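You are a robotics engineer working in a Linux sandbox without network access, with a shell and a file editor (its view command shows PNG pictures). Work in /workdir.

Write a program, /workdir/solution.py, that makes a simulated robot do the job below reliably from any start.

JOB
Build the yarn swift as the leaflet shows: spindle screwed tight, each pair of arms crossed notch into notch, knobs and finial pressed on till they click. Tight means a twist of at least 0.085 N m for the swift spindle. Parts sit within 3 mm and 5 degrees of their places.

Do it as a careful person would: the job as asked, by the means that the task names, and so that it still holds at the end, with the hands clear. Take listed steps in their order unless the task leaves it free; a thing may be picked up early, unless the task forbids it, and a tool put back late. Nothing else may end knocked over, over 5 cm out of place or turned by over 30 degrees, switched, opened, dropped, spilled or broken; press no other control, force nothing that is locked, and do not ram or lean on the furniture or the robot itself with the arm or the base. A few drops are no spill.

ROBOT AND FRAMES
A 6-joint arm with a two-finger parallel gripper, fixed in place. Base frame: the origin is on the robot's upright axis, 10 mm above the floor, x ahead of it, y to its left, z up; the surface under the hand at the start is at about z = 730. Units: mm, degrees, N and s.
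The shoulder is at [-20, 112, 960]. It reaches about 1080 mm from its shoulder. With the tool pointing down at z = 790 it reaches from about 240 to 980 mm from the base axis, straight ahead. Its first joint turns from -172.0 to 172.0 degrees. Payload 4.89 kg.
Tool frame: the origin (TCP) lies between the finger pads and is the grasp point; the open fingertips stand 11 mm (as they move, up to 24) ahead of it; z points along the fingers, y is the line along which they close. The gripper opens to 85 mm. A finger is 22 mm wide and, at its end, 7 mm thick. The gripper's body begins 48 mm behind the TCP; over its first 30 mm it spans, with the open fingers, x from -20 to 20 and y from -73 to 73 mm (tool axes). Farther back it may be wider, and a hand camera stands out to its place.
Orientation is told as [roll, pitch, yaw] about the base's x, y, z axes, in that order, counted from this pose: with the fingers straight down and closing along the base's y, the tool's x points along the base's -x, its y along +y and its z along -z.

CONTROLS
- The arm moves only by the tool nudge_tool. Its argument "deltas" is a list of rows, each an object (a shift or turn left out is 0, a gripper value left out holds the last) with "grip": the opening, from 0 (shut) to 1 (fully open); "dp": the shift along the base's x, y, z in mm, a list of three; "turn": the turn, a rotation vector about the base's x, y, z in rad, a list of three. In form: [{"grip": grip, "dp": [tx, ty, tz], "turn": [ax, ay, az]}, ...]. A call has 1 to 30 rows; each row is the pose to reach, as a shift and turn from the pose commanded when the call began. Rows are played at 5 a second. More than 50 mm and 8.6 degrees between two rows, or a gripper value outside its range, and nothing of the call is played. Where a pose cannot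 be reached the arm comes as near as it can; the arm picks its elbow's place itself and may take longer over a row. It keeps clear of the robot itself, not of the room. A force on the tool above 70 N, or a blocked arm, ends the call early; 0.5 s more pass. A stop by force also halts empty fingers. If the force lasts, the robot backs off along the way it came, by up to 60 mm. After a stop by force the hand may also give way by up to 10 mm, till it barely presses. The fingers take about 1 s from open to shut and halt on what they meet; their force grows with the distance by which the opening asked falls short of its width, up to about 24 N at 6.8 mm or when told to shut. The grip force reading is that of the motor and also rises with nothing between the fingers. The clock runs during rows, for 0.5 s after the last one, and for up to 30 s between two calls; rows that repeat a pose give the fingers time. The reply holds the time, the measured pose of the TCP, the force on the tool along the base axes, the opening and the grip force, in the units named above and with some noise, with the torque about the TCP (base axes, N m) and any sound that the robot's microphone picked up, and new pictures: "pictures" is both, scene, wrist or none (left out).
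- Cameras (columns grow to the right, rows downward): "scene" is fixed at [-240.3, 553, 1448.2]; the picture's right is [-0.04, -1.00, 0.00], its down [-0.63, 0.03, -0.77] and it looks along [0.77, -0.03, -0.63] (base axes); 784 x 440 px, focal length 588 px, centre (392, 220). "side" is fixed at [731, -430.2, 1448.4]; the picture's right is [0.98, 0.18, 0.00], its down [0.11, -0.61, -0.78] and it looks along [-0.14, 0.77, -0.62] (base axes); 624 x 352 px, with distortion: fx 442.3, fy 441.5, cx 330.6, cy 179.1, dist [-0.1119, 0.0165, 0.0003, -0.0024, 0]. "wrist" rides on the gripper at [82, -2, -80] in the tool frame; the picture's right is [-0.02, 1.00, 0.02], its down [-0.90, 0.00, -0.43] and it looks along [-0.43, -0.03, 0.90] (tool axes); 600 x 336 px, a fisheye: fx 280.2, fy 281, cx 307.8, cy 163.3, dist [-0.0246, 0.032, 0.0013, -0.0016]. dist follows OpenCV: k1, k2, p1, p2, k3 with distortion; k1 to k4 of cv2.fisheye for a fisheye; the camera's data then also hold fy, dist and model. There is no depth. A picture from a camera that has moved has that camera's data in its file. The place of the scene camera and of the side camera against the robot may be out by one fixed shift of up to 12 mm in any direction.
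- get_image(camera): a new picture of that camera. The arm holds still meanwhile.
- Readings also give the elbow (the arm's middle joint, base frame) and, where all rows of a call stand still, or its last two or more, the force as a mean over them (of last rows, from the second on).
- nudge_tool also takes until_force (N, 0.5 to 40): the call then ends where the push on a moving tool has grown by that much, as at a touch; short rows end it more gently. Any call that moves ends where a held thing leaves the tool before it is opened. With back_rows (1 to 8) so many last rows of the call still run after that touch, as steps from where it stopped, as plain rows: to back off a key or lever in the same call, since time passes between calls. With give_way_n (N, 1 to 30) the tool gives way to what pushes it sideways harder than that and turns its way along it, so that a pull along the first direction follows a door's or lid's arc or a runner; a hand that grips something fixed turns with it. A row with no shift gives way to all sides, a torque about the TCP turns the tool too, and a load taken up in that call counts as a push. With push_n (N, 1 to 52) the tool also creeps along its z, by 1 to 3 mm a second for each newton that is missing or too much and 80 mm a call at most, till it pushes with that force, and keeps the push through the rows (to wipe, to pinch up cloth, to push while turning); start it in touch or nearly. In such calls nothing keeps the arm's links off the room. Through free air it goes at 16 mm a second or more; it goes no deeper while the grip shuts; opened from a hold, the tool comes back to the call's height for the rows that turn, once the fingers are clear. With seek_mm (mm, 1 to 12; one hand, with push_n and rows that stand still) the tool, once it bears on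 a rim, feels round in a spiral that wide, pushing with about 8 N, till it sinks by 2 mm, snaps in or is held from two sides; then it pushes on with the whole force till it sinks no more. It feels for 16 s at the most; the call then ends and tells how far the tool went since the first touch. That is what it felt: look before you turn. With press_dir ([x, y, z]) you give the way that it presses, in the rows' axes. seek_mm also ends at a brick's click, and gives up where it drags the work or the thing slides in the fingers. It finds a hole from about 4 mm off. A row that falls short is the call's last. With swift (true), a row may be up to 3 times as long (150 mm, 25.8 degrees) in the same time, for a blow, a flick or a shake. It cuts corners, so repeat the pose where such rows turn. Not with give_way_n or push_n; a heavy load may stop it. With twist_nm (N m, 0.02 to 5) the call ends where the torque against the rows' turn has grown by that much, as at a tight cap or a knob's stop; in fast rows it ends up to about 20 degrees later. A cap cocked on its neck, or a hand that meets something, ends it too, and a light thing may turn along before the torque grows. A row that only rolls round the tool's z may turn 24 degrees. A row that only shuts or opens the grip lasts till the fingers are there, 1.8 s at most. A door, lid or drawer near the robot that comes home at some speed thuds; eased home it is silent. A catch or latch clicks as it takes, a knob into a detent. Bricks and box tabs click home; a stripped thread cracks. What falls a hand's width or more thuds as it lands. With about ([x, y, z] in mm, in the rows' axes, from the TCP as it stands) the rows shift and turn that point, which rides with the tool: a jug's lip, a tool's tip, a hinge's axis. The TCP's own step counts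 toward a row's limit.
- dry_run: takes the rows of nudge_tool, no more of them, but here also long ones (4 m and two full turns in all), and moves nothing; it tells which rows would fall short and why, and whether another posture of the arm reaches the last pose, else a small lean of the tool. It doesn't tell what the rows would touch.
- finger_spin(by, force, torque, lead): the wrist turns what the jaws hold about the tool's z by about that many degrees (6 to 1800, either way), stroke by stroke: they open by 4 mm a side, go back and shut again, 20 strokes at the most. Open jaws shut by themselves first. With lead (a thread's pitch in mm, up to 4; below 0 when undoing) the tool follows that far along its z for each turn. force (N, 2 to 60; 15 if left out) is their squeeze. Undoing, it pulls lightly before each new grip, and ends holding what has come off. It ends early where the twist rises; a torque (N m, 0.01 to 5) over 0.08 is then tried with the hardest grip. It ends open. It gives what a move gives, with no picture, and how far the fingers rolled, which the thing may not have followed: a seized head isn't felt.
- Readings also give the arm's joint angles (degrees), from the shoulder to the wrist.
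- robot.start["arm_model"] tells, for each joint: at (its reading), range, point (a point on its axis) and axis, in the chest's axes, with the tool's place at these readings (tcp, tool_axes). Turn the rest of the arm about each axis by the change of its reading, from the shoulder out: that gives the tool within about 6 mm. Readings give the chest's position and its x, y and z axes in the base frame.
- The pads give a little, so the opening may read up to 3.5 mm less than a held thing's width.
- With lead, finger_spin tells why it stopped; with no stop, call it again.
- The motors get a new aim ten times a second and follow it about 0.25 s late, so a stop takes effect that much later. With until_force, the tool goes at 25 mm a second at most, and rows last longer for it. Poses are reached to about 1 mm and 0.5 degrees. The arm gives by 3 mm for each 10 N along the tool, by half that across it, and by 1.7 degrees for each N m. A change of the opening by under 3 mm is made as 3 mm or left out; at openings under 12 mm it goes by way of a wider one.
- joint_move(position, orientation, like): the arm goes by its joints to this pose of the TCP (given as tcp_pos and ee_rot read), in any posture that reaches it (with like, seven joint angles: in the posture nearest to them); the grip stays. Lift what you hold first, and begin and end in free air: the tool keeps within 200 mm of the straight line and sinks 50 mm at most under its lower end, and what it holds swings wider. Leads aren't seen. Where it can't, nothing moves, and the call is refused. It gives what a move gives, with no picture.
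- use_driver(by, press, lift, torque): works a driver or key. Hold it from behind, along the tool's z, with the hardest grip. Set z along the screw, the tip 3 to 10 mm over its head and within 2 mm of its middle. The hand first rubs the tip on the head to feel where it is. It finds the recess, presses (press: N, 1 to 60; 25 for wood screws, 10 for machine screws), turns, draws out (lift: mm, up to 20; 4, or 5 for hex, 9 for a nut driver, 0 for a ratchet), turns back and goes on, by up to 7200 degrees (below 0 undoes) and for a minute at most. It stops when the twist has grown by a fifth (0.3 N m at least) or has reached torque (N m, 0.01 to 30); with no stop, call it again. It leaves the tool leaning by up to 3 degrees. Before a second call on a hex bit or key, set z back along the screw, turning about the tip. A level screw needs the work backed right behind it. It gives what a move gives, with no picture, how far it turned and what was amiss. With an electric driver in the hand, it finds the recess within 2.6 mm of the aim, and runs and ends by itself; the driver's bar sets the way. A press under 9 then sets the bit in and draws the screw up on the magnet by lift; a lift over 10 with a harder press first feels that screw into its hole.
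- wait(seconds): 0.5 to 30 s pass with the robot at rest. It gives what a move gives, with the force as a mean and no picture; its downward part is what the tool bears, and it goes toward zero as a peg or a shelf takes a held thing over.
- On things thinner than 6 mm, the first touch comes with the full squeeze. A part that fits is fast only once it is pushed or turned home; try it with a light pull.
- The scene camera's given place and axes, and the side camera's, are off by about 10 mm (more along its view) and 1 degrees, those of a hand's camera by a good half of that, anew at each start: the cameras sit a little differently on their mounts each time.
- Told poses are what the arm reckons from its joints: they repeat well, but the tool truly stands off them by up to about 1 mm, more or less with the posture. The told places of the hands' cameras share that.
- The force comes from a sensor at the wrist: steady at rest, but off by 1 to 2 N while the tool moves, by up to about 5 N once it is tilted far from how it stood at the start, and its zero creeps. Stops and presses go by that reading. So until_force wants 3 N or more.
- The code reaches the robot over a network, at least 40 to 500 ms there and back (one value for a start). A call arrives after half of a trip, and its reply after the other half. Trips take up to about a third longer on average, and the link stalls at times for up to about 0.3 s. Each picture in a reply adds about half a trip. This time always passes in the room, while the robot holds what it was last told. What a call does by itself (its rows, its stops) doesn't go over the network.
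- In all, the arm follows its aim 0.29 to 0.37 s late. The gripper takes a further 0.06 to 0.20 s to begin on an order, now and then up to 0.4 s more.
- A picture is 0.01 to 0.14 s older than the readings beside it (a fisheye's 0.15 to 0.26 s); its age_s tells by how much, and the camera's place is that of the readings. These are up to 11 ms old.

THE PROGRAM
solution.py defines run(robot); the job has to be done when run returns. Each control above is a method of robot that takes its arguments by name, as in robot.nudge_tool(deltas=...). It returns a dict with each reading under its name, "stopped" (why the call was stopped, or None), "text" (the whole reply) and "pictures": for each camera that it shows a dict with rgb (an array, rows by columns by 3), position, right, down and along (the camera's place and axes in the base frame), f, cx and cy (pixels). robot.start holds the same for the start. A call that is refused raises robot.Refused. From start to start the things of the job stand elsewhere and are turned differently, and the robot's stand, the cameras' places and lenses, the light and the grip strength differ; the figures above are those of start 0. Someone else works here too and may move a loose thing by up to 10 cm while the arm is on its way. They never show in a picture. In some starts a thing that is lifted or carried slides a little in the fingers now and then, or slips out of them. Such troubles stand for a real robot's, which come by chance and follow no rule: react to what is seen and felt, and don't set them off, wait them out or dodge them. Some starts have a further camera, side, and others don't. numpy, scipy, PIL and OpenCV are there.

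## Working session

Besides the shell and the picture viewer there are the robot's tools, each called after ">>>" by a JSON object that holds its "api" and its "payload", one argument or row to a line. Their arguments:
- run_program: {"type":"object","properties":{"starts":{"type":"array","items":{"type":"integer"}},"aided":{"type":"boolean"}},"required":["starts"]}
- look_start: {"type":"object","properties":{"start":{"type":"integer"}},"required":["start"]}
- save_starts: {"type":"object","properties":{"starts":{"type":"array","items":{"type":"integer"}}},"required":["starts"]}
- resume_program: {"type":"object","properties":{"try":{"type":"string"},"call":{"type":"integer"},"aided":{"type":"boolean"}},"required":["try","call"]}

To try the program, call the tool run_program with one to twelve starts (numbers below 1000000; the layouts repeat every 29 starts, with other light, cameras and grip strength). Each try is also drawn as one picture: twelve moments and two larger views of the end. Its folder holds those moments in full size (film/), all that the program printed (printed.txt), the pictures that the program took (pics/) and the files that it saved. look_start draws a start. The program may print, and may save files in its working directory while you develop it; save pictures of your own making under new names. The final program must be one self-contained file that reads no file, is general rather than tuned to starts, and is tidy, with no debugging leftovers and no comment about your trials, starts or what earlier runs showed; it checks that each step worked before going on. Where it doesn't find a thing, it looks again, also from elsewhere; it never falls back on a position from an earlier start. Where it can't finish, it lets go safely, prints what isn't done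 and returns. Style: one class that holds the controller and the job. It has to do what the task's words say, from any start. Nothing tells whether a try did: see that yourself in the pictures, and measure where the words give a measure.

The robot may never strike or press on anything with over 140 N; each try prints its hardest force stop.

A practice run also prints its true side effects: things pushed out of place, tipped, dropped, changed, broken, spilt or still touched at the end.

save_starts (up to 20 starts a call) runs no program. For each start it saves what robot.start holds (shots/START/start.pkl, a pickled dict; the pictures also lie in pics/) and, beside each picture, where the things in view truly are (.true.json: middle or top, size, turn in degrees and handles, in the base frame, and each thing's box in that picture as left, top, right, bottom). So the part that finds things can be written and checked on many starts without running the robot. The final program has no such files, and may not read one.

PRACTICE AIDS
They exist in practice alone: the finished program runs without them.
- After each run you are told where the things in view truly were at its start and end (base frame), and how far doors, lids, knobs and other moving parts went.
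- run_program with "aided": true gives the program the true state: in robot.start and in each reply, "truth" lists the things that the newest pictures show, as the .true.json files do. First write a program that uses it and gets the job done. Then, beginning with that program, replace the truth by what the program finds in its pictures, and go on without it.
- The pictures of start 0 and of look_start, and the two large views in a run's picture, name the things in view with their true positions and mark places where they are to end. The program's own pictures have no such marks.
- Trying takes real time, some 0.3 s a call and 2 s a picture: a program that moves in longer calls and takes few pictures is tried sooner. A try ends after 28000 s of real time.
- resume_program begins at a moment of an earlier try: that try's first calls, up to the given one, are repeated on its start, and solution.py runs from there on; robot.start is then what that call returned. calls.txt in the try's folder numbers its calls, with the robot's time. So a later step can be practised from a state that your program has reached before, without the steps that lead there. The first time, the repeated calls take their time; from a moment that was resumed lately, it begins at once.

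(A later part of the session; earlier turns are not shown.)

```bash
cd /workdir && wc -l src/*.py && grep TRUTH runs/031_start61/log.txt | head -60
```

```text
    99 src/a_head.py
   282 src/b_shapes.py
   238 src/c_kin.py
   101 src/d_motion.py
   258 src/e_vision.py
   135 src/f_find.py
   224 src/g_plan.py
   155 src/h_track.py
   417 src/i_job.py
   161 src/j_prop.py
    47 src/k_run.py
  2117 total
[480] TRUTH start foot [ 548. -345.] [('foo', 765, -15.0, 0), ('arm', 929, -80.0, 0), ('arm', 929, 10.0, 180), ('arm', 819, -81.0, 0), ('arm', 819, 10.0, 180), ('spi', 869, -25.0, 0)] [(-0.3, 881), (-0.2, 881), (-0.7, 881), (0.3, 881)] model -80.12 [-0.4  -1.46 -1.5 ]
[492] TRUTH turned foot [ 548. -345.] [('foo', 765, -15.0, 0), ('arm', 929, -115.0, 0), ('arm', 929, -26.0, 180), ('arm', 819, -115.0, 0), ('arm', 819, -25.0, 180), ('spi', 869, -25.0, 0)] [(5.1, 881), (5.3, 881), (4.2, 881), (4.9, 881)] model -120.06 [ 0.4 -0.7 -1. ]
[503] TRUTH pressed foot [ 548. -345.] [('foo', 765, -15.0, 0), ('arm', 929, -115.0, 0), ('arm', 929, -26.0, 180), ('arm', 819, -115.0, 0), ('arm', 819, -25.0, 180), ('spi', 869, -25.0, 0)] [(0.9, 881), (1.2, 881), (0.2, 881), (0.7, 881)] model -115.9 [ 0.1 -0.5 -0.6]
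[510] TRUTH turned foot [ 548. -345.] [('foo', 765, -15.0, 0), ('arm', 929, -33.0, 0), ('arm', 929, 55.0, 180), ('arm', 819, -33.0, 0), ('arm', 819, 55.0, 180), ('spi', 869, -25.0, 0)] [(-3.5, 881), (-2.7, 881), (-5.9, 881), (-5.8, 881)] model -29.6 [ 0.2 -0.8 -0.6]
[519] TRUTH pressed foot [ 548. -345.] [('foo', 765, -15.0, 0), ('arm', 929, -33.0, 0), ('arm', 929, 55.0, 180), ('arm', 819, -33.0, 0), ('arm', 819, 55.0, 180), ('spi', 869, -25.0, 0)] [(0.2, 881), (0.9, 881), (-1.9, 881), (-1.7, 881)] model -33.65 [ 0.1 -0.7 -0.8]
[526] TRUTH turned foot [ 548. -345.] [('foo', 765, -15.0, 0), ('arm', 929, 54.0, 0), ('arm', 929, 145.0, 180), ('arm', 819, 54.0, 0), ('arm', 819, 144.0, 180), ('spi', 869, -25.0, 0)] [(-5.7, 881), (-5.8, 881), (-5.0, 881), (-5.7, 881)] model 59.77 [ 0.5 -0.6 -1.1]
[538] TRUTH pressed foot [ 548. -345.] [('foo', 765, -15.0, 0), ('arm', 929, 54.0, 0), ('arm', 929, 144.0, 180), ('arm', 819, 54.0, 0), ('arm', 819, 144.0, 180), ('spi', 869, -25.0, 0)] [(-1.6, 881), (-2.4, 881), (-0.6, 881), (-1.6, 881)] model 55.61 [ 0.  -0.4 -0.8]
[545] TRUTH turned foot [ 548. -345.] [('foo', 765, -15.0, 0), ('arm', 929, 146.0, 0), ('arm', 929, -126.0, 180), ('arm', 819, 146.0, 0), ('arm', 819, -127.0, 180), ('spi', 869, -25.0, 0)] [(-3.5, 881), (-4.2, 881), (-6.4, 881), (-6.0, 881)] model 150.07 [ 0.2 -0.6 -0.7]
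[558] TRUTH pressed foot [ 548. -345.] [('foo', 765, -15.0, 0), ('arm', 929, 145.0, 0), ('arm', 929, -126.0, 180), ('arm', 819, 146.0, 0), ('arm', 819, -126.0, 180), ('spi', 869, -25.0, 0)] [(-1.5, 881), (-3.0, 881), (-4.2, 881), (-4.0, 881)] model 147.72 [ 0.1 -0.7 -1.2]
[565] TRUTH turned foot [ 548. -345.] [('foo', 765, -15.0, 0), ('arm', 929, -174.0, 0), ('arm', 929, -86.0, 180), ('arm', 819, -174.0, 0), ('arm', 819, -86.0, 180), ('spi', 869, -25.0, 0)] [(-2.6, 881), (-3.6, 881), (-5.7, 881), (-5.0, 881)] model 189.17 [ 0.1 -0.7 -1.2]
```

```bash
cd /workdir && cat src/i_job.py
```

```text
    # Where the parts belong.

    def nominal(self, step, cross_yaw):
        """A step's part at its place on an ideal swift."""
        axes = turn(UP, cross_yaw + 90 * step.quarter)
        out = ARM.reach * (step.kind in ("stave", "knob"))
        place = Record(kind=step.kind, name=next(self.names), step=step, scale=self.scale, R=axes,
                       p=self.axis() + self.scale * (step.seat * UP + out * axes[:, 0]))
        notch_down = step.kind == "arm" and step.quarter
        return spun(place, turn(axes[:, 0], 180), middle(place)) if notch_down else place

    def seat(self, step):
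        """A step's part at its place on the swift as it stands."""
        place = self.nominal(step, self.cross_yaw)
        if step.kind == "stave":
            marks = [hole for arm in self.built("arm") for hole in holes(arm)]
        else:
            marks = [world(stave, bounds("stave")[1] * UP) for stave in self.built("stave")]

        def nearest(point):
            return min(marks, key=lambda mark: apart(mark, point))

        if step.kind in ("stave", "knob"):
            return shifted(place, (nearest(place.p) - place.p) * [1, 1, 0])
        if step.kind == "arm" and marks:
            a, b = map(nearest, holes(place))
            place = spun(place, turn(UP, heading(a - b) - heading(place.R[:, 0])), place.p)
            return shifted(place, np.clip((a + b) / 2 - place.p, -0.5, 0.5) * [1, 1, 0])
        return place

    def clearing(self, step):
        """The height over its seat at which a step's part is clear of the swift."""
        return (step.entry - step.seat) * self.scale + 20

    def choose_cross_yaw(self):
        """Turns the cross so that the hand gets at its ends, and at the parts that lie near it."""
        foot = self.foot()
        queue = sorted(self.others(foot), key=lambda thing: apart(middle(thing), foot.p))
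        around = cloud_of([thing for thing in queue if thing.kind != "spindle"])

        def judge(yaw):
            seats = [self.nominal(step, yaw) for step in STEPS]
            cost = 0
            for count, seat in enumerate(seats):
                if seat.kind == "arm":
                    cost += max(0, 30 - gap_to(seat, around)) ** 2 / 40
                if seat.kind in ("stave", "knob"):
                    standing = self.all_of("leaflet") + self.all_of("stave") + seats[:count]
                    cost += min(12, self.placing_cost(seat, self.clearing(seat.step), standing))
                earlier = sum(other.kind == seat.kind for other in seats[:count])
                for thing in [t for t in queue if t.kind == seat.kind][earlier:earlier + 1]:
                    if count > 2 and apart(middle(thing), foot.p) < 260:
                        cost += min(12, self.transfer_plan(thing, more=seats[:count])[0])
            return cost, yaw

        return cheapest([(0, bearing(foot.p) + yaw) for yaw in range(-45, 45, 9)], judge)[1]

    # Handling parts.

    def lift_for(self, thing):
        """How far a thing has to go straight up to come free."""
        for step in STEPS:
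            if step.kind == thing.kind and self.built("spindle") and apart(middle(thing), self.axis()) < 10:
                return max(10, self.table + step.entry * self.scale - lowest(thing))
        return 25 if thing.kind == "stave" else 10

    def cost_later(self, thing):
        """The cost of taking a thing once the whole cage stands."""
        return self.transfer_plan(thing, more=[self.nominal(step, self.cross_yaw) for step in STEPS
                                               if not self.part_of(step)])[0]

    def measure(self, thing):
        """A loose thing as a fresh look shows it, as a list; empty if it is gone or lies another way."""
        self.review(thing, 210)
        return [seen for seen in self.loose(thing.kind) if seen.name == thing.name and seen.R[2] @ thing.R[2] > 0.7]

    def choose(self, place):
        """A loose part for a place, freshly measured; first one that will be harder to take later."""
        def cost(thing):
            wrong_way = (thing.kind == "arm") * (1 - thing.R[2] @ place.R[2])
            return (30 * wrong_way + min(30, 2 * self.transfer_plan(thing)[0]) - min(10, self.cost_later(thing))
                    + apart(middle(thing), place.p) / 150)

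        for _ in range(4):
            if self.missing(place.kind) and min(map(cost, self.loose(place.kind)), default=50) >= 20:
                self.hunt(place.kind)
            for thing in self.measure(min(self.loose(place.kind), key=cost)):
                return thing
        raise Setback(f"the {place.kind} is not where it was seen")

    def make_room(self):
        """Moves those small parts to free spots which the cage would shut in."""
        for thing in self.loose("knob") + self.loose("collar") + self.loose("finial"):
            later = self.cost_later(thing)
            if later > 3.5 and self.transfer_plan(thing)[0] < min(later - 2, 6 + len(self.built()) / 2):
                for seen in self.measure(thing):
                    self.stage(seen)

    def fetch(self, place, rise):
        """Takes a part in a grasp that fits its place; sets it down anew where that helps."""
        for _ in range(5):
            thing = self.choose(place)
            direct = self.transfer_plan(thing, [place], rise)
            if thing.kind == "spindle" and not upright(thing):
                direct = NOTHING
            staged = self.staging_plan(thing) if direct[0] > 5 else NOTHING
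            if direct[0] < staged[0] + 2.5:
                return self.pick(direct[1])
            self.stage(thing)
        raise Setback(f"no grasp suits the {place.kind}")

    def with_room(self, planner):
        """A planner's plan; if it has none, the cage is first turned to where it has one."""
        def judge(degrees):
            self.spin_swift(degrees)
            cost = planner()[0]
            self.spin_swift(-degrees)
            return cost, degrees

        plan = planner()[1]
        if plan or not self.built("stave"):
            return plan
        turns = [(abs(degrees) / 90, degrees) for degrees in range(-40, 41, 10) if degrees]
        self.turn_cage(cheapest(turns, judge)[1] or 0)
        return planner()[1]

    def stage(self, thing):
        """Moves a thing to a handier spot."""
        cross_yaw = self.cross_yaw
        plan = self.with_room(partial(self.staging_plan, thing))
        if plan:
            self.pick(plan)
            self.set_down([plan.place])
        else:
            self.shove(thing)
        self.turn_cage(cross_yaw - self.cross_yaw)

    def staging_plan(self, thing):
        """A plan to move a thing to a free spot, upright if that can be done."""
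        for places in self.stagings(thing):
            found = self.transfer_plan(thing, places, 30)
            if found[1]:
                return found
        return NOTHING

    def stagings(self, thing):
        """Lists of free places for a thing, the more useful way of resting first.

        An arm that lies on its side is let go aslant, so that it drops on the face that it needs.
        """
        if thing.kind == "arm":
            roll = 90 * round(heading(thing.R[2, :0:-1]) / 90)
            notches_up = sum(arm.R[2, 2] > 0.7 for arm in self.all_of("arm"))
            if roll % 180:
                roll *= 0.5 if notches_up < 2 else 1.5
            ways = [((X, roll), range(0, 360 if roll % 180 else 180, 30))]
        else:
            ways = [((X, 0), [0])] * (thing.kind != "stave")
            ways += [(rest, (70, -85)) for rest in RESTS[thing.kind] if rest[0] is Y]
        spots = self.free_spots(thing)[:9:4]
        for rest, yaws in ways:
            yield [moved(thing, self.resting(thing.kind, rest, bearing(spot) + yaw, spot))
                   for spot in spots for yaw in yaws]

    def shove(self, thing):
        """Pushes a thing that the fingers can't get round toward free room."""
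        path = self.with_room(partial(self.shove_plan, thing))
        if path is None:
            raise Setback(f"the hand can't get at the {thing.kind}")
        above, start, end, _ = path
        self.travel(above, 0.0)
        self.play(straight(above, start, 5) + straight(start, end, 5), touch=8)
        self.note(shifted(thing, (self.tool.p - start.p) * [0.85, 0.85, 0]))
        self.glide(shifted(self.aim, above.p - start.p))

    def close_on(self, plan):
        """Shuts the fingers on a thing, and returns it as it was last seen."""
        self.travel(plan.hover, plan.opening)
        thing = self.fit(plan.thing, [self.snap()], (6, 4, 3, 2), (1, 1, 0.2, 0.1, 0.1, 1))
        if refuted(thing):
            raise Setback(f"the {thing.kind} is no longer where it was seen")
        thing = thing if certain(thing) else plan.thing
        tool = compose(thing, plan.grasp)
        lifted = shifted(tool, (plan.lifted.p - tool.p) * UP)
        touched = self.play(straight(self.aim, lifted, 5) + straight(lifted, tool, 3) + [tool], touch=6)
        if touched and self.tool.p[2] > tool.p[2] + 2.5:
            raise Setback(f"the fingers met something over the {thing.kind}")
        if touched:
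            self.rise(1.5)
        self.grip(0)
        if abs(self.opening - plan.grasp.width) > 3:
            raise Setback(f"the fingers closed to {self.opening} mm on the {thing.kind}")
        return thing

    def pick(self, plan):
        thing = self.close_on(plan)
        self.held = centred(moved(thing, compose(inverse(self.tool), thing)))
        self.held.width = plan.grasp.width
        self.things = self.others(thing)
        lifted = shifted(self.aim, (plan.lifted.p - self.aim.p) * UP)
        self.play(straight(self.aim, lifted, 5) + straight(lifted, plan.hover, 15))
        self.check_hold()

    def carry(self, places, rise):
        """Brings the held thing to a height over one of its places, and returns that place."""
        for _ in range(3):
            grasp = moved(self.held, inverse(self.held))
            place = self.place_plan(places, rise, cloud_of(self.things), grasp)[1]
            if place is None:
                raise Setback(f"the {self.held.kind} can't be set down as it is held")
            self.travel(self.tool_for(shifted(place, rise * UP)))
            if not self.has_slid():
                break
        return place

    def has_slid(self):
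        """Looks at the held thing, and corrects its pose if it has moved in the fingers."""
        def support(fitted):
            change = np.linalg.norm(middle(fitted) - middle(thing)) + angle(fitted.R[:, 2], thing.R[:, 2])
            return fitted.score * min(fitted.shown, stayed.shown) - 0.25 * change

        views, thing = [self.snap()], self.in_hand()
        across, pads = self.tool.R[:, 1], self.tool.p + 16 * self.tool.R[:, 2]
        frame = np.c_[unit(cross(across, UP)), across, cross(unit(cross(across, UP)), across)]
        stayed = self.fit(thing, views, (2, 2), (0.2, 0.2, 0.2, 0.2, 0.2, 0.2), frame)
        pivot, swing_range = (middle(thing), 56) if extent(thing) < 45 else (pads, 24)
        starts = [shifted(spun(thing, turn(across, degrees), pivot), -down * UP)
                  for degrees in range(-swing_range, swing_range + 1, 4) for down in range(0, 16, 3)]
        best = max((self.fit(start, views, (6, 4, 3, 2), (0.7, 0.3, 2, 0.3, 2, 0.3), frame) for start in starts),
                   key=support)
        self.log("inhand", thing.kind, stayed.score, stayed.shown, best.score, best.shown, (middle(best) - middle(thing)) @ frame, np.degrees(twist_of(best.R @ thing.R.T) @ across))
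        if best.score < max(stayed.score + 0.15, 0.5):
            return False
        self.held = centred(moved(self.held, compose(inverse(self.tool), best)))
        return True

    def descend(self, place, beyond=1.0):
        """Lowers the held thing toward a place till it touches, and returns its height over that place."""
        step = 3 if self.in_hand().p[2] > place.p[2] + 30 else 1.5
        touch = 4 if self.held.kind in ("arm", "stave", "knob") else 7
        self.glide(self.tool_for(shifted(place, -beyond * UP)), step, touch)
        self.check_hold()
        self.log("descend", self.in_hand().p - place.p, self.force)
        return self.in_hand().p[2] - place.p[2]

    def rub(self):
        """Slides the held thing to and fro under a light push, so that it finds its way in."""
        self.play([shifted(self.aim, [2.2 * np.sin(1.1 * row), 2.2 * np.sin(0.8 * row), -1.5])
                   for row in range(29)] + [self.aim])
        self.log("rubbed", self.tool.p - self.aim.p, self.force)

    def lower(self, place, within=3.0):
        """Lowers the held thing on to a place, feeling about where it catches. True if it got there."""
        height = self.in_hand().p[2] - place.p[2] - 11
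        for count, radius in enumerate((0, 1.2, 1.2, 2.5, 2.5, 3.5)):
            tried = shifted(place, turn(UP, 150 * count) @ X * radius)
            self.glide(self.tool_for(shifted(tried, (height + 3) * UP)), 5)
            before, height = np.inf, self.descend(tried)
            while within <= height < before - 2:
                self.rub()
                before, height = height, self.descend(tried)
            if height < within:
                return True
        return False

    def let_go(self, place, rise):
        """Opens the fingers and lifts them off a thing that is now at a place."""
        thing, height = moved(place, self.in_hand()), self.in_hand().p[2] - place.p[2]
        self.grip(self.held.width + RELEASE)
        self.held = None
        self.note(thing if height > 3 and place.step else place)
        self.rise(max(rise - height, 10), 15)

    def set_down(self, places):
        place = self.carry(places, 30 + 10 * (self.held.kind == "stave"))
        self.descend(place, 10)
        self.let_go(place, 30)

    def put_aside(self):
        """Sets the held thing down on a free spot of the table; at worst just as it hangs in the hand."""
        grasp = moved(self.held, inverse(self.held))
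        for places in self.stagings(self.in_hand()):
            if self.place_plan(places, 40, cloud_of(self.things), grasp)[1]:
                return self.set_down(places)
        hanging = [self.in_hand(pose(spot, tool_axes(bearing(spot)))) for spot in self.free_spots(self.in_hand())]
        self.set_down([shifted(thing, (1 - self.headroom(self.tool_for(thing), grasp.width, self.held)) * UP)
                       for thing in hanging[:9]])

    def find_stud(self, seat):
        """Sets the spindle over the stud, where it sinks lower than it does with its rim on the stud."""
        top = shifted(seat, (seat.step.entry - seat.step.seat) * self.scale * UP)
        beside = shifted(top, 8 * self.tool.R[:, 1])
        self.glide(self.tool_for(shifted(beside, 14 * UP)), 5)
        level = self.descend(beside, 8)
        self.rise(16, 5)
        if not self.lower(shifted(top, (level - 5) * UP), 3.9):
            raise Setback("the spindle did not go on to the stud")

    def screw(self, spindle, bottom):
        """Turns the spindle between the fingers tight; back first, if it jams with the tool still high."""
        for count in range(9):
            stopped = self.read(self.robot.finger_spin(by=1800, force=20, torque=THREAD.torque, lead=THREAD.lead))
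            tight, height = "rose to the torque" in str(stopped), self.tool.p[2] - bottom
            self.log("spin", height, stopped)
            if tight and height > THREAD.length - 3 and count < 3:
                self.read(self.robot.finger_spin(by=-200, force=24, lead=-THREAD.lead))
            elif tight or height < -8:
                break
        self.aim = self.tool
        self.grip(45)
        self.rise(60)
        if tight:
            self.fast.add(spindle.name)

    def tighten(self, spindle):
        plan = self.transfer_plan(spindle)[1]
        if plan:
            self.close_on(plan)
            self.screw(spindle, self.tool.p[2])
        if spindle.name not in self.fast:
            raise Setback("the spindle did not come tight")

    def hover_over(self, thing, height, opening, sweep=None):
        """Goes over a part of the swift, and returns the pose with the fingertips at a height on it."""
        point = thing.p + height * self.scale * UP
        if sweep is None:
            tool = fingertips_at(point)[1]
        else:
            tools = [pose(point + fingertip(opening) * UP, tool_axes(self.heading_of(thing) + yaw)) for yaw in (0, 180)]
            tool = cheapest([(0, tool) for tool in tools], lambda tool: (max(strain(shifted(spun(tool, turn(UP, by), self.axis()), 35 * UP)) for by in np.linspace(0, sweep, 7)), tool))[1]
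        if tool is None:
            raise Setback(f"the hand can't get at the {thing.kind}")
        self.travel(shifted(tool, 35 * UP), opening)
        self.gauge([self.snap()])
        seen = self.part_of(thing.step)
        if apart(seen.p, thing.p) > 20 or all(refuted(self.rate(arm, [self.view])) for arm in self.built("arm")):
            raise Setback("the swift is no longer where it was seen")
        tool = shifted(tool, (seen.p - thing.p) * [1, 1, 0])
        self.glide(shifted(tool, (bounds(thing.kind)[1, 2] - height + 8) * UP), 5)
        return tool

    def press(self, thing):
        """Presses on a part with the shut fingertips, in small steps, till it clicks."""
        tool = self.hover_over(thing, bounds(thing.kind)[1, 2], 0.0)
        rest, self.sounds = self.force[2], []
        self.glide(shifted(tool, -PRESS.sink * UP), 1.5, touch=4)
        while not self.sounds and self.force[2] < rest + PRESS.force and self.tool.p[2] > tool.p[2] - PRESS.sink:
            self.rise(-1.6)
            self.log("press", tool.p[2] - self.tool.p[2], self.force[2] - rest, self.sounds)
        firm = self.force[2] >= rest + PRESS.force
        self.play(straight(self.aim, tool, 2) + straight(tool, shifted(tool, 25 * UP), 8))
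        if "pop" in self.sounds:
            self.fast -= {knob.name for knob in self.built("knob") if apart(knob.p, thing.p) > 200}
        if self.sounds != ["snap"] and not (firm and self.setbacks):
            raise Setback(f"the {thing.kind} did not click home")
        self.fast.add(thing.name)

    def part_of(self, step):
        return next((thing for thing in self.things if thing.step is step), None)

    def sighting(self, step):
        """Looks at a step's place, and returns the best fit of its part there or a little higher."""
        views = self.review(self.seat(step), 190)
        seat = self.seat(step)
        thing = self.part_of(step) or seat
        starts = [thing] + [shifted(moved(thing, seat), height * UP) for height in (0, 4.5, 9, 14, 18)]
        return best_of(self.fit(start, views, (5, 4, 3, 2), (1.5, 1.5, 3, 2, 2, 2)) for start in starts)

    def confirm(self, step):
        """Checks by eye that a step's part sits at its place; if not, it counts as loose again."""
        seen, seat = self.sighting(step), self.seat(step)
        off, tilt = np.linalg.norm(middle(seen) - middle(seat)), wrap(angle(seen.R[:, 2], seat.R[:, 2]), 180)
        self.log("confirm", seen.score, seen.shown, middle(seen) - middle(seat), tilt)
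        if not refuted(seen) and off < 3 + 1.5 * (step.kind in ("knob", "finial")) and abs(tilt) < 5:
            return
        self.things = self.others(seen)
        if certain(seen):
            seen.step = None
            self.note(seen)
        raise Setback(f"the {step.kind} is not at its place")

    def build(self, step):
        """Does one step of the leaflet. A part that has slipped out may have dropped on to its place."""
        if step.kind == "spindle" and not self.part_of(step):
            self.review(self.foot(), 170)
        if (self.setbacks or step.kind in ("stave", "knob")) and not self.part_of(step):
            seen = self.sighting(step)
            self.log("sighting", seen.score, seen.shown)
            if self.missing(step.kind) and certain(seen) and seen.score > 0.62:
                self.note(seen)
        if not self.part_of(step):
            if not self.held and self.setbacks < 4 and len(self.built("arm")) < 4:
                self.make_room()
            if not self.held:
                self.fetch(self.seat(step), self.clearing(step))
            self.mount_part(step)
        self.confirm(step)
        part = self.part_of(step)
        if step.kind == "spindle" and part.name not in self.fast:
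            self.tighten(part)
        if step.kind == "finial":
            self.press(part)

    def mount_part(self, step):
        rise = self.clearing(step)
        seat = self.carry([self.seat(step)], rise)
        if refuted(self.fit(self.foot(), [self.view], (3, 2), SEATED)):
            raise Setback("the foot is no longer where it was seen")
        if step.kind == "spindle":
            self.find_stud(seat)
            bottom, self.held = self.tool_for(seat).p[2], None
            self.note(seat)
            return self.screw(seat, bottom)
        if not self.lower(seat) and self.in_hand().p[2] - seat.p[2] > rise - 27:
            raise Setback(f"the {step.kind} did not go on")
        self.let_go(seat, rise)
```

```bash
cd /workdir && cat src/j_prop.py src/k_run.py src/h_track.py
```

```text
    # Pressing the knobs on. The cage rocks on its spindle under a push, so that the upper arm pries
    # knobs off; each end is therefore turned over a prop of rack, collar and finial first.

    def stacked(self, kind):
        """The part of a kind that stands on the rack, as a list."""
        return [thing for thing in self.loose(kind) for spot in self.racked(kind)
                if upright(thing) and np.linalg.norm(middle(thing) - middle(spot)) < 8]

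    def slide_plan(self, rack, goals):
        """The cost and the plan of the best way to slide the rack to one of the (cost, pose) goals."""
        riders = {thing.name for thing in self.stacked("collar") + self.stacked("finial")}
        cloud = cloud_of([thing for thing in self.others(rack) if thing.name not in riders])

        def judge_goal(grasp, goal):
            path = straight(rack, goal, 12)
            gaps = [gap_to(moved(rack, at), cloud) for at in [rack] + path]
            if min(gaps) < min(6, gaps[0] - 1, max(gaps[-1] - 1, 0)):
                return NOTHING
            poses = [compose(at, grasp) for at in path + straight(goal, shifted(goal, 60 * UP), 20)]
            return max(map(strain, poses)) + 3 * self.tightness(poses, 70, cloud), goal

        def judge(grasp):
            cost, plan = self.pick_plan(rack, grasp, 10, cloud_of(self.others(rack)))
            if plan:
                on_rack = compose(inverse(rack), compose(plan.thing, grasp))
                further, plan.place = cheapest(goals, partial(judge_goal, on_rack))
                cost += further
            return cost, plan

        return cheapest(grasps(rack), judge)

    def slide_rack(self, goals):
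        """Slides the rack over the table, with what is stacked on it."""
        rack = self.the("rack")
        load = [rack] + self.stacked("collar") + self.stacked("finial")
        plan = self.with_room(partial(self.slide_plan, rack, goals))
        if plan is None:
            raise Setback("the rack has no free way")
        self.roomy_yaw = self.cross_yaw
        self.close_on(plan)
        start, grasp = self.tool, compose(inverse(rack), shifted(self.aim, 1.5 * UP))
        try:
            blocked = self.play([compose(at, grasp) for at in [rack, *straight(rack, plan.place, 5)] + [plan.place] * 2],
                                touch=10)
        finally:
            rotation = turn(UP, heading(self.tool.R[:, 1]) - heading(start.R[:, 1]))
            for thing in load:
                self.note(shifted(spun(thing, rotation, start.p), (self.tool.p - start.p) * [1, 1, 0]))
        self.grip(self.opening + RELEASE + 2)
        self.rise(35)
        if blocked:
            raise Setback("something stood in the rack's way")

    def push_round(self, handle, goal):
        """Pushes a knob, or a stave's tip, round the axis to a heading; it stays loose between the fingers."""
        height, width = (6, HOLDS["knob"][0]) if handle.kind == "knob" else (136, 9)
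        tool = self.hover_over(handle, height, width * self.scale + 2 * PLAY, wrap(goal - self.heading_of(handle)))
        if self.glide(tool, 3, touch=6):
            raise Setback(f"the fingers met something over the {handle.kind}")
        axis, degrees = self.axis(), wrap(goal - self.heading_of(self.part_of(handle.step)))
        turns = np.linspace(0, degrees + np.copysign(np.degrees(PLAY / apart(tool.p, axis)), degrees),
                            4 + int(abs(degrees) / 4.5))
        poses = [spun(tool, turn(UP, by), axis) for by in [*turns, turns[-1], turns[-1], degrees]]
        blocked = self.play(poses, touch=5)
        self.spin_swift(wrap(heading(self.tool.p - axis) - heading(tool.p - axis)))
        self.rise(35)
        if blocked:
            raise Setback("something stood in the cage's way")

    def heading_of(self, part):
        return heading(part.p - self.axis())

    def turn_cage(self, degrees):
        """Turns the cage by the end that stays nearest to the robot."""
        def distance(part):
            return apart(spun(part, turn(UP, degrees / 2), self.axis()).p, LINKS.base) - part.p[2] / 10

        if abs(degrees) >= 2:
            handle = min(self.built("stave") + self.built("knob"), key=distance)
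            self.push_round(handle, self.heading_of(handle) + degrees)

    def stack_prop(self):
        """Stands the collar on an end of the rack, and the finial on the collar."""
        self.return_rack()
        self.choose(self.the("rack"))
        if not self.stacked("collar"):
            spots = sorted(self.racked("collar"), key=lambda spot: apart(spot.p, self.axis()))
            self.transfer(spots[self.setbacks // 3 % 2])
        collar = self.choose(self.the("collar"))
        if not self.stacked("collar"):
            raise Setback("the collar does not lie on the rack")
        spot = self.racked("finial")[0]
        self.transfer(shifted(spot, (collar.p - spot.p) * [1, 1, 0]))

    def transfer(self, place):
        self.fetch(place, 30)
        self.set_down([place])

    def set_prop(self):
        """Brings the prop under the path of the lower arms' ends, and returns its heading from the axis."""
        for _ in range(4):
            tip = self.choose(self.the("finial")).p if self.stacked("finial") else None
            if not self.stacked("finial"):
                self.stack_prop()
                continue
            rack, axis, goals = self.the("rack"), self.axis(), []
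            self.log("prop", apart(tip, axis) / self.scale, (tip[2] - self.table) / self.scale)
            if abs(apart(tip, axis) - PROP_REACH * self.scale) < 4:
                return heading(tip - axis)
            for toward in range(0, 360, 12):
                target = axis + turn(UP, toward) @ X * PROP_REACH * self.scale
                reach = fingertips_at(target + 240 * self.scale * UP)[0]
                for slant in range(-72, 73, 12):
                    degrees = wrap(toward + slant - heading(rack.p - tip))
                    goal = shifted(spun(rack, turn(UP, degrees), tip), (target - tip) * [1, 1, 0])
                    if self.inset(goal.p) > RACK.half:
                        goals.append((reach + apart(goal.p, rack.p) / 200 + abs(degrees) / 120, goal))
            self.rack_home = self.rack_home or rack
            self.slide_rack(goals)
        raise Setback("the prop does not stand under the arms")

    def press_knobs(self):
        def lag(knob):
            return wrap(toward - heading(knob.p - self.axis()))

        if self.held:
            self.put_aside()
        if self.setbacks:
            self.review(self.built("spindle")[0], 260)
        toward = self.set_prop()
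        for _ in range(14):
            slack = [knob for knob in self.built("knob") if knob.name not in self.fast]
            if not slack:
                return self.turn_cage(wrap(self.roomy_yaw - self.cross_yaw, 90))
            knob = min(slack, key=lambda thing: abs(lag(thing)))
            if abs(lag(knob)) > 3:
                self.turn_cage(np.clip(lag(knob), -100, 100))
            else:
                self.press(knob)
        raise Setback("the cage does not turn to the prop")

    def return_rack(self):
        for _ in range(4):
            rack = self.rack_home and self.choose(self.rack_home)
            if not rack:
                return
            home = max(twins(self.rack_home), key=lambda twin: twin.R[:, 0] @ rack.R[:, 0])
            if apart(rack.p, home.p) < 8 and angle(rack.R[:, 0], home.R[:, 0]) < 5:
                self.rack_home = None
                return
            self.slide_rack([(0, home)])
        raise Setback("the rack is not back at its place")

    def clear_prop(self):
        """Slides the rack back to where it stood, and takes the finial off the collar."""
        if self.held:
            self.put_aside()
        self.return_rack()
        if self.stacked("finial"):
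            self.stage(self.choose(self.the("finial")))

    # The job as a whole.

    def recover(self):
        """Lifts the hand clear after a setback; after a second one it also frees the fingers."""
        lost = self.held if self.held and self.opening < self.held.width / 2 else None
        if lost or not self.held:
            self.held = None
            self.grip(self.opening + 8)
        self.glide(shifted(self.aim, 30 * UP), 5, touch=15)
        if lost:
            self.look_round(self.resting(lost.kind, RESTS[lost.kind][0], 0, self.tool.p))
        elif self.held and self.setbacks > 1:
            self.put_aside()

    def withdraw(self):
        self.travel(pose(polar(self.facing, 450, self.table + 420), tool_axes(self.facing)))

    def persist(self, action):
        """Does something, again after each setback. True if it was done."""
        for self.setbacks in range(8):
            try:
                if self.setbacks:
                    self.recover()
                action()
                return True
            except (Setback, self.robot.Refused) as setback:
                print(f"Setback: {setback}.")
        return False

    def run(self):
        left = [(step.label, partial(self.build, step)) for step in STEPS]
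        left[-2:-2] = [("knobs pressed on", self.press_knobs), ("prop cleared away", self.clear_prop)]
        if self.persist(self.explore):
            self.cross_yaw = self.roomy_yaw = self.choose_cross_yaw()
            while left and self.persist(left[0][1]):
                left.pop(0)
        if left:
            self.persist(self.clear_prop)
        self.persist(self.withdraw)
        undone = [part.step.label for part in self.built("spindle") if part.name not in self.fast]
        undone += [label for label, _ in left]
        print("Not done: " + ", ".join(undone) if undone else "The swift is built.")


def run(robot):
    YarnSwift(robot).run()

    # Keeping track of where everything is.

    def survey(self, aside=0, slant=0):
        """Views of the whole table from above."""
        views, cloud = [], cloud_of(self.things)
        way = 1 if bearing(self.tool.p) < self.facing else -1
        for radius, count, pitch in ((470, 5, 12), (630, 7, 12), (790, 7, 0)):
            for toward in self.facing + aside + way * np.linspace(-40, 40, count):
                poses = [pose(polar(toward, radius + 3 * slant, self.table + height),
                              tool_axes(toward, pitch - slant)) for height in (290, 330)]
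                poses = [tool for tool in poses if self.clearance(tool, FULL_OPENING, cloud) > 25]
                if poses:
                    self.travel(poses[0], None if self.held else FULL_OPENING)
                    views.append(self.snap())
            way = -way
        return views

    def table_plan(self, views):
        return self.plan_of(views, polar(self.facing, 680, 0), 700)

    def explore(self):
        """Finds the things on the table, and calibrates the hand camera on them."""
        self.things, self.top = [], None
        views = self.survey(3 * self.setbacks)
        plan = self.table_plan(views)
        self.top = self.find_top(plan)
        self.things = [self.find_foot(plan)]
        self.calibrate(self.things, views, (5, 4, 3, 2, 2))
        self.search(self.table_plan(views), ("rack", "arm"))
        self.calibrated = True
        self.calibrate(self.things, views, (4, 3, 2, 2))
        if len(self.things) < 3:
            raise Setback("the parts were not found")
        plan = self.table_plan(views)
        self.note(self.find_leaflet(plan, self.facing))
        self.search(plan)
        close = self.look(self.foot(), 5, 190)
        self.foot().p[2] = self.table
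        firm = [thing for thing in self.things if thing.kind in ("foot", "arm", "ring", "collar", "knob")]
        self.calibrate(firm, views + close, (12, 10, 7, 5, 4, 3, 2, 2, 2))
        self.log("close foot", self.rate(self.foot(), close).score)
        if not certain(self.rate(self.foot(), close)):
            raise Setback("the foot is no longer where it was seen")
        self.things = firm
        plan = self.table_plan(views + close)
        self.note(self.find_leaflet(plan, self.facing))
        self.look_closer(self.search(plan))

    def the(self, kind):
        if self.missing(kind):
            self.hunt(kind)
        return self.all_of(kind)[0]

    def foot(self):
        return self.the("foot")

    def look_closer(self, doubtful):
        """Looks at doubtful finds from near by; a small part may have nearly the table's colour."""
        for kind in RESTS:
            faint = []
            for guess in [thing for thing in doubtful if thing.kind == kind][:3]:
                if not (self.missing(kind) and self.vantage(guess, 200, [])):
                    continue
                views = self.look(guess, 3)
                finds = self.search(self.plan_of(views, middle(guess), 200)) + [guess]
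                guess = next(t for t in finds if t.kind == kind and apart(middle(t), middle(guess)) < 30)
                if self.missing(kind) and extent(guess) < 45:
                    thing = self.scrutinise(guess, views)
                    self.log("faint", kind, middle(thing), thing.score)
                    faint += [thing] * bool(certain(thing) and self.plausible(thing, views))
            if faint and self.missing(kind):
                self.note(best_of(faint))

    def look_round(self, thing):
        """Looks for a missing thing near the place where it last was."""
        if self.missing(thing.kind):
            self.look_closer(self.search(self.plan_of(self.look(thing, 3, 310), middle(thing), 350)) + [thing])

    def hunt(self, kind):
        """Looks for a missing thing all over the table."""
        for aside, slant in ((0, 0), (6, 22), (-6, 12)):
            self.look_closer(self.search(self.table_plan(self.survey(aside, slant))))
            if not self.missing(kind):
                return
        if not self.loose(kind):
            raise Setback(f"no {kind} is to be seen")

    def update(self, views, subject):
        """Fits the loose things that new views show anew, and looks for those that have gone."""
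        gone = []
        for thing in [t for t in self.things if not t.step and t.kind != "leaflet"]:
            near = [view for view in self.nearest_views(thing, views, 5, 0.5)
                    if np.linalg.norm(view.p - thing.p) < 480]
            if thing.name == subject.name:
                fitted = self.examine(thing, views)
            else:
                fitted = self.fit(thing, near, (5, 4, 3, 2))
                if not refuted(fitted) and fitted.score < self.rate(thing, near).score + 0.3:
                    continue
            if certain(fitted):
                self.note(fitted)
            elif refuted(fitted) or thing.name == subject.name:
                self.things = self.others(thing)
                gone.append(thing)
        self.search(self.plan_of(views, middle(subject), 300))
        for thing in gone:
            self.look_round(thing)
        if self.built() and apart(self.foot().p, self.axis()) > 6:
            self.shift_swift((self.foot().p - self.axis()) * [1, 1, 0])

    def axis(self):
        """The point on the table over which the swift stands."""
        for spindle in self.built("spindle"):
            return spindle.p - spindle.step.seat * self.scale * UP
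        return self.foot().p

    def shift_swift(self, step):
        for thing in self.built():
            self.note(shifted(thing, step))

    def spin_swift(self, degrees):
        self.cross_yaw += degrees
        for thing in self.built():
            self.note(spun(thing, turn(UP, degrees), self.axis()))

    def review(self, subject, distance=200):
        """Looks at a thing, or at a place on the swift, and brings what is known up to date."""
        views = self.look(subject, 2, distance)
        self.update(views, subject)
        if subject.step:
            self.gauge(views)
        return views

    def gauge(self, views):
        """Measures where the swift stands, how its cross is turned and how its staves lean."""
        for spindle in self.built("spindle"):
            fitted = self.fit(spindle, views, (6, 4, 3, 2), (1, 1, 0.5, 0.01, 0.01, 1))
            if certain(fitted):
                self.shift_swift((fitted.p - spindle.p) * (1 if apart(fitted.p, spindle.p) > 2 else 0.5))
        arms = [self.rate(arm, views) for arm in self.built("arm")]
        if not arms:
            return
        arm, fits = max(arms, key=lambda thing: thing.shown), []
        for yaw in sorted(np.arange(-45, 45, 2.5), key=abs):
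            fits.append(self.fit(spun(arm, turn(UP, yaw), self.axis()), views, (6, 4, 3, 2), SEATED))
            if fits[-1].score > 0.55:
                break
        best = best_of(fits)
        self.spin_swift(wrap(heading(best.R[:, 0]) - heading(arm.R[:, 0])) * certain(best))
        for thing in self.built("arm") + self.built("stave") + self.built("knob"):
            near = [view for view in views if np.linalg.norm(view.p - middle(thing)) < 330]
            fitted = self.fit(thing, near, (5, 4, 3, 2), SEATED)
            if certain(fitted):
                self.note(fitted)
```

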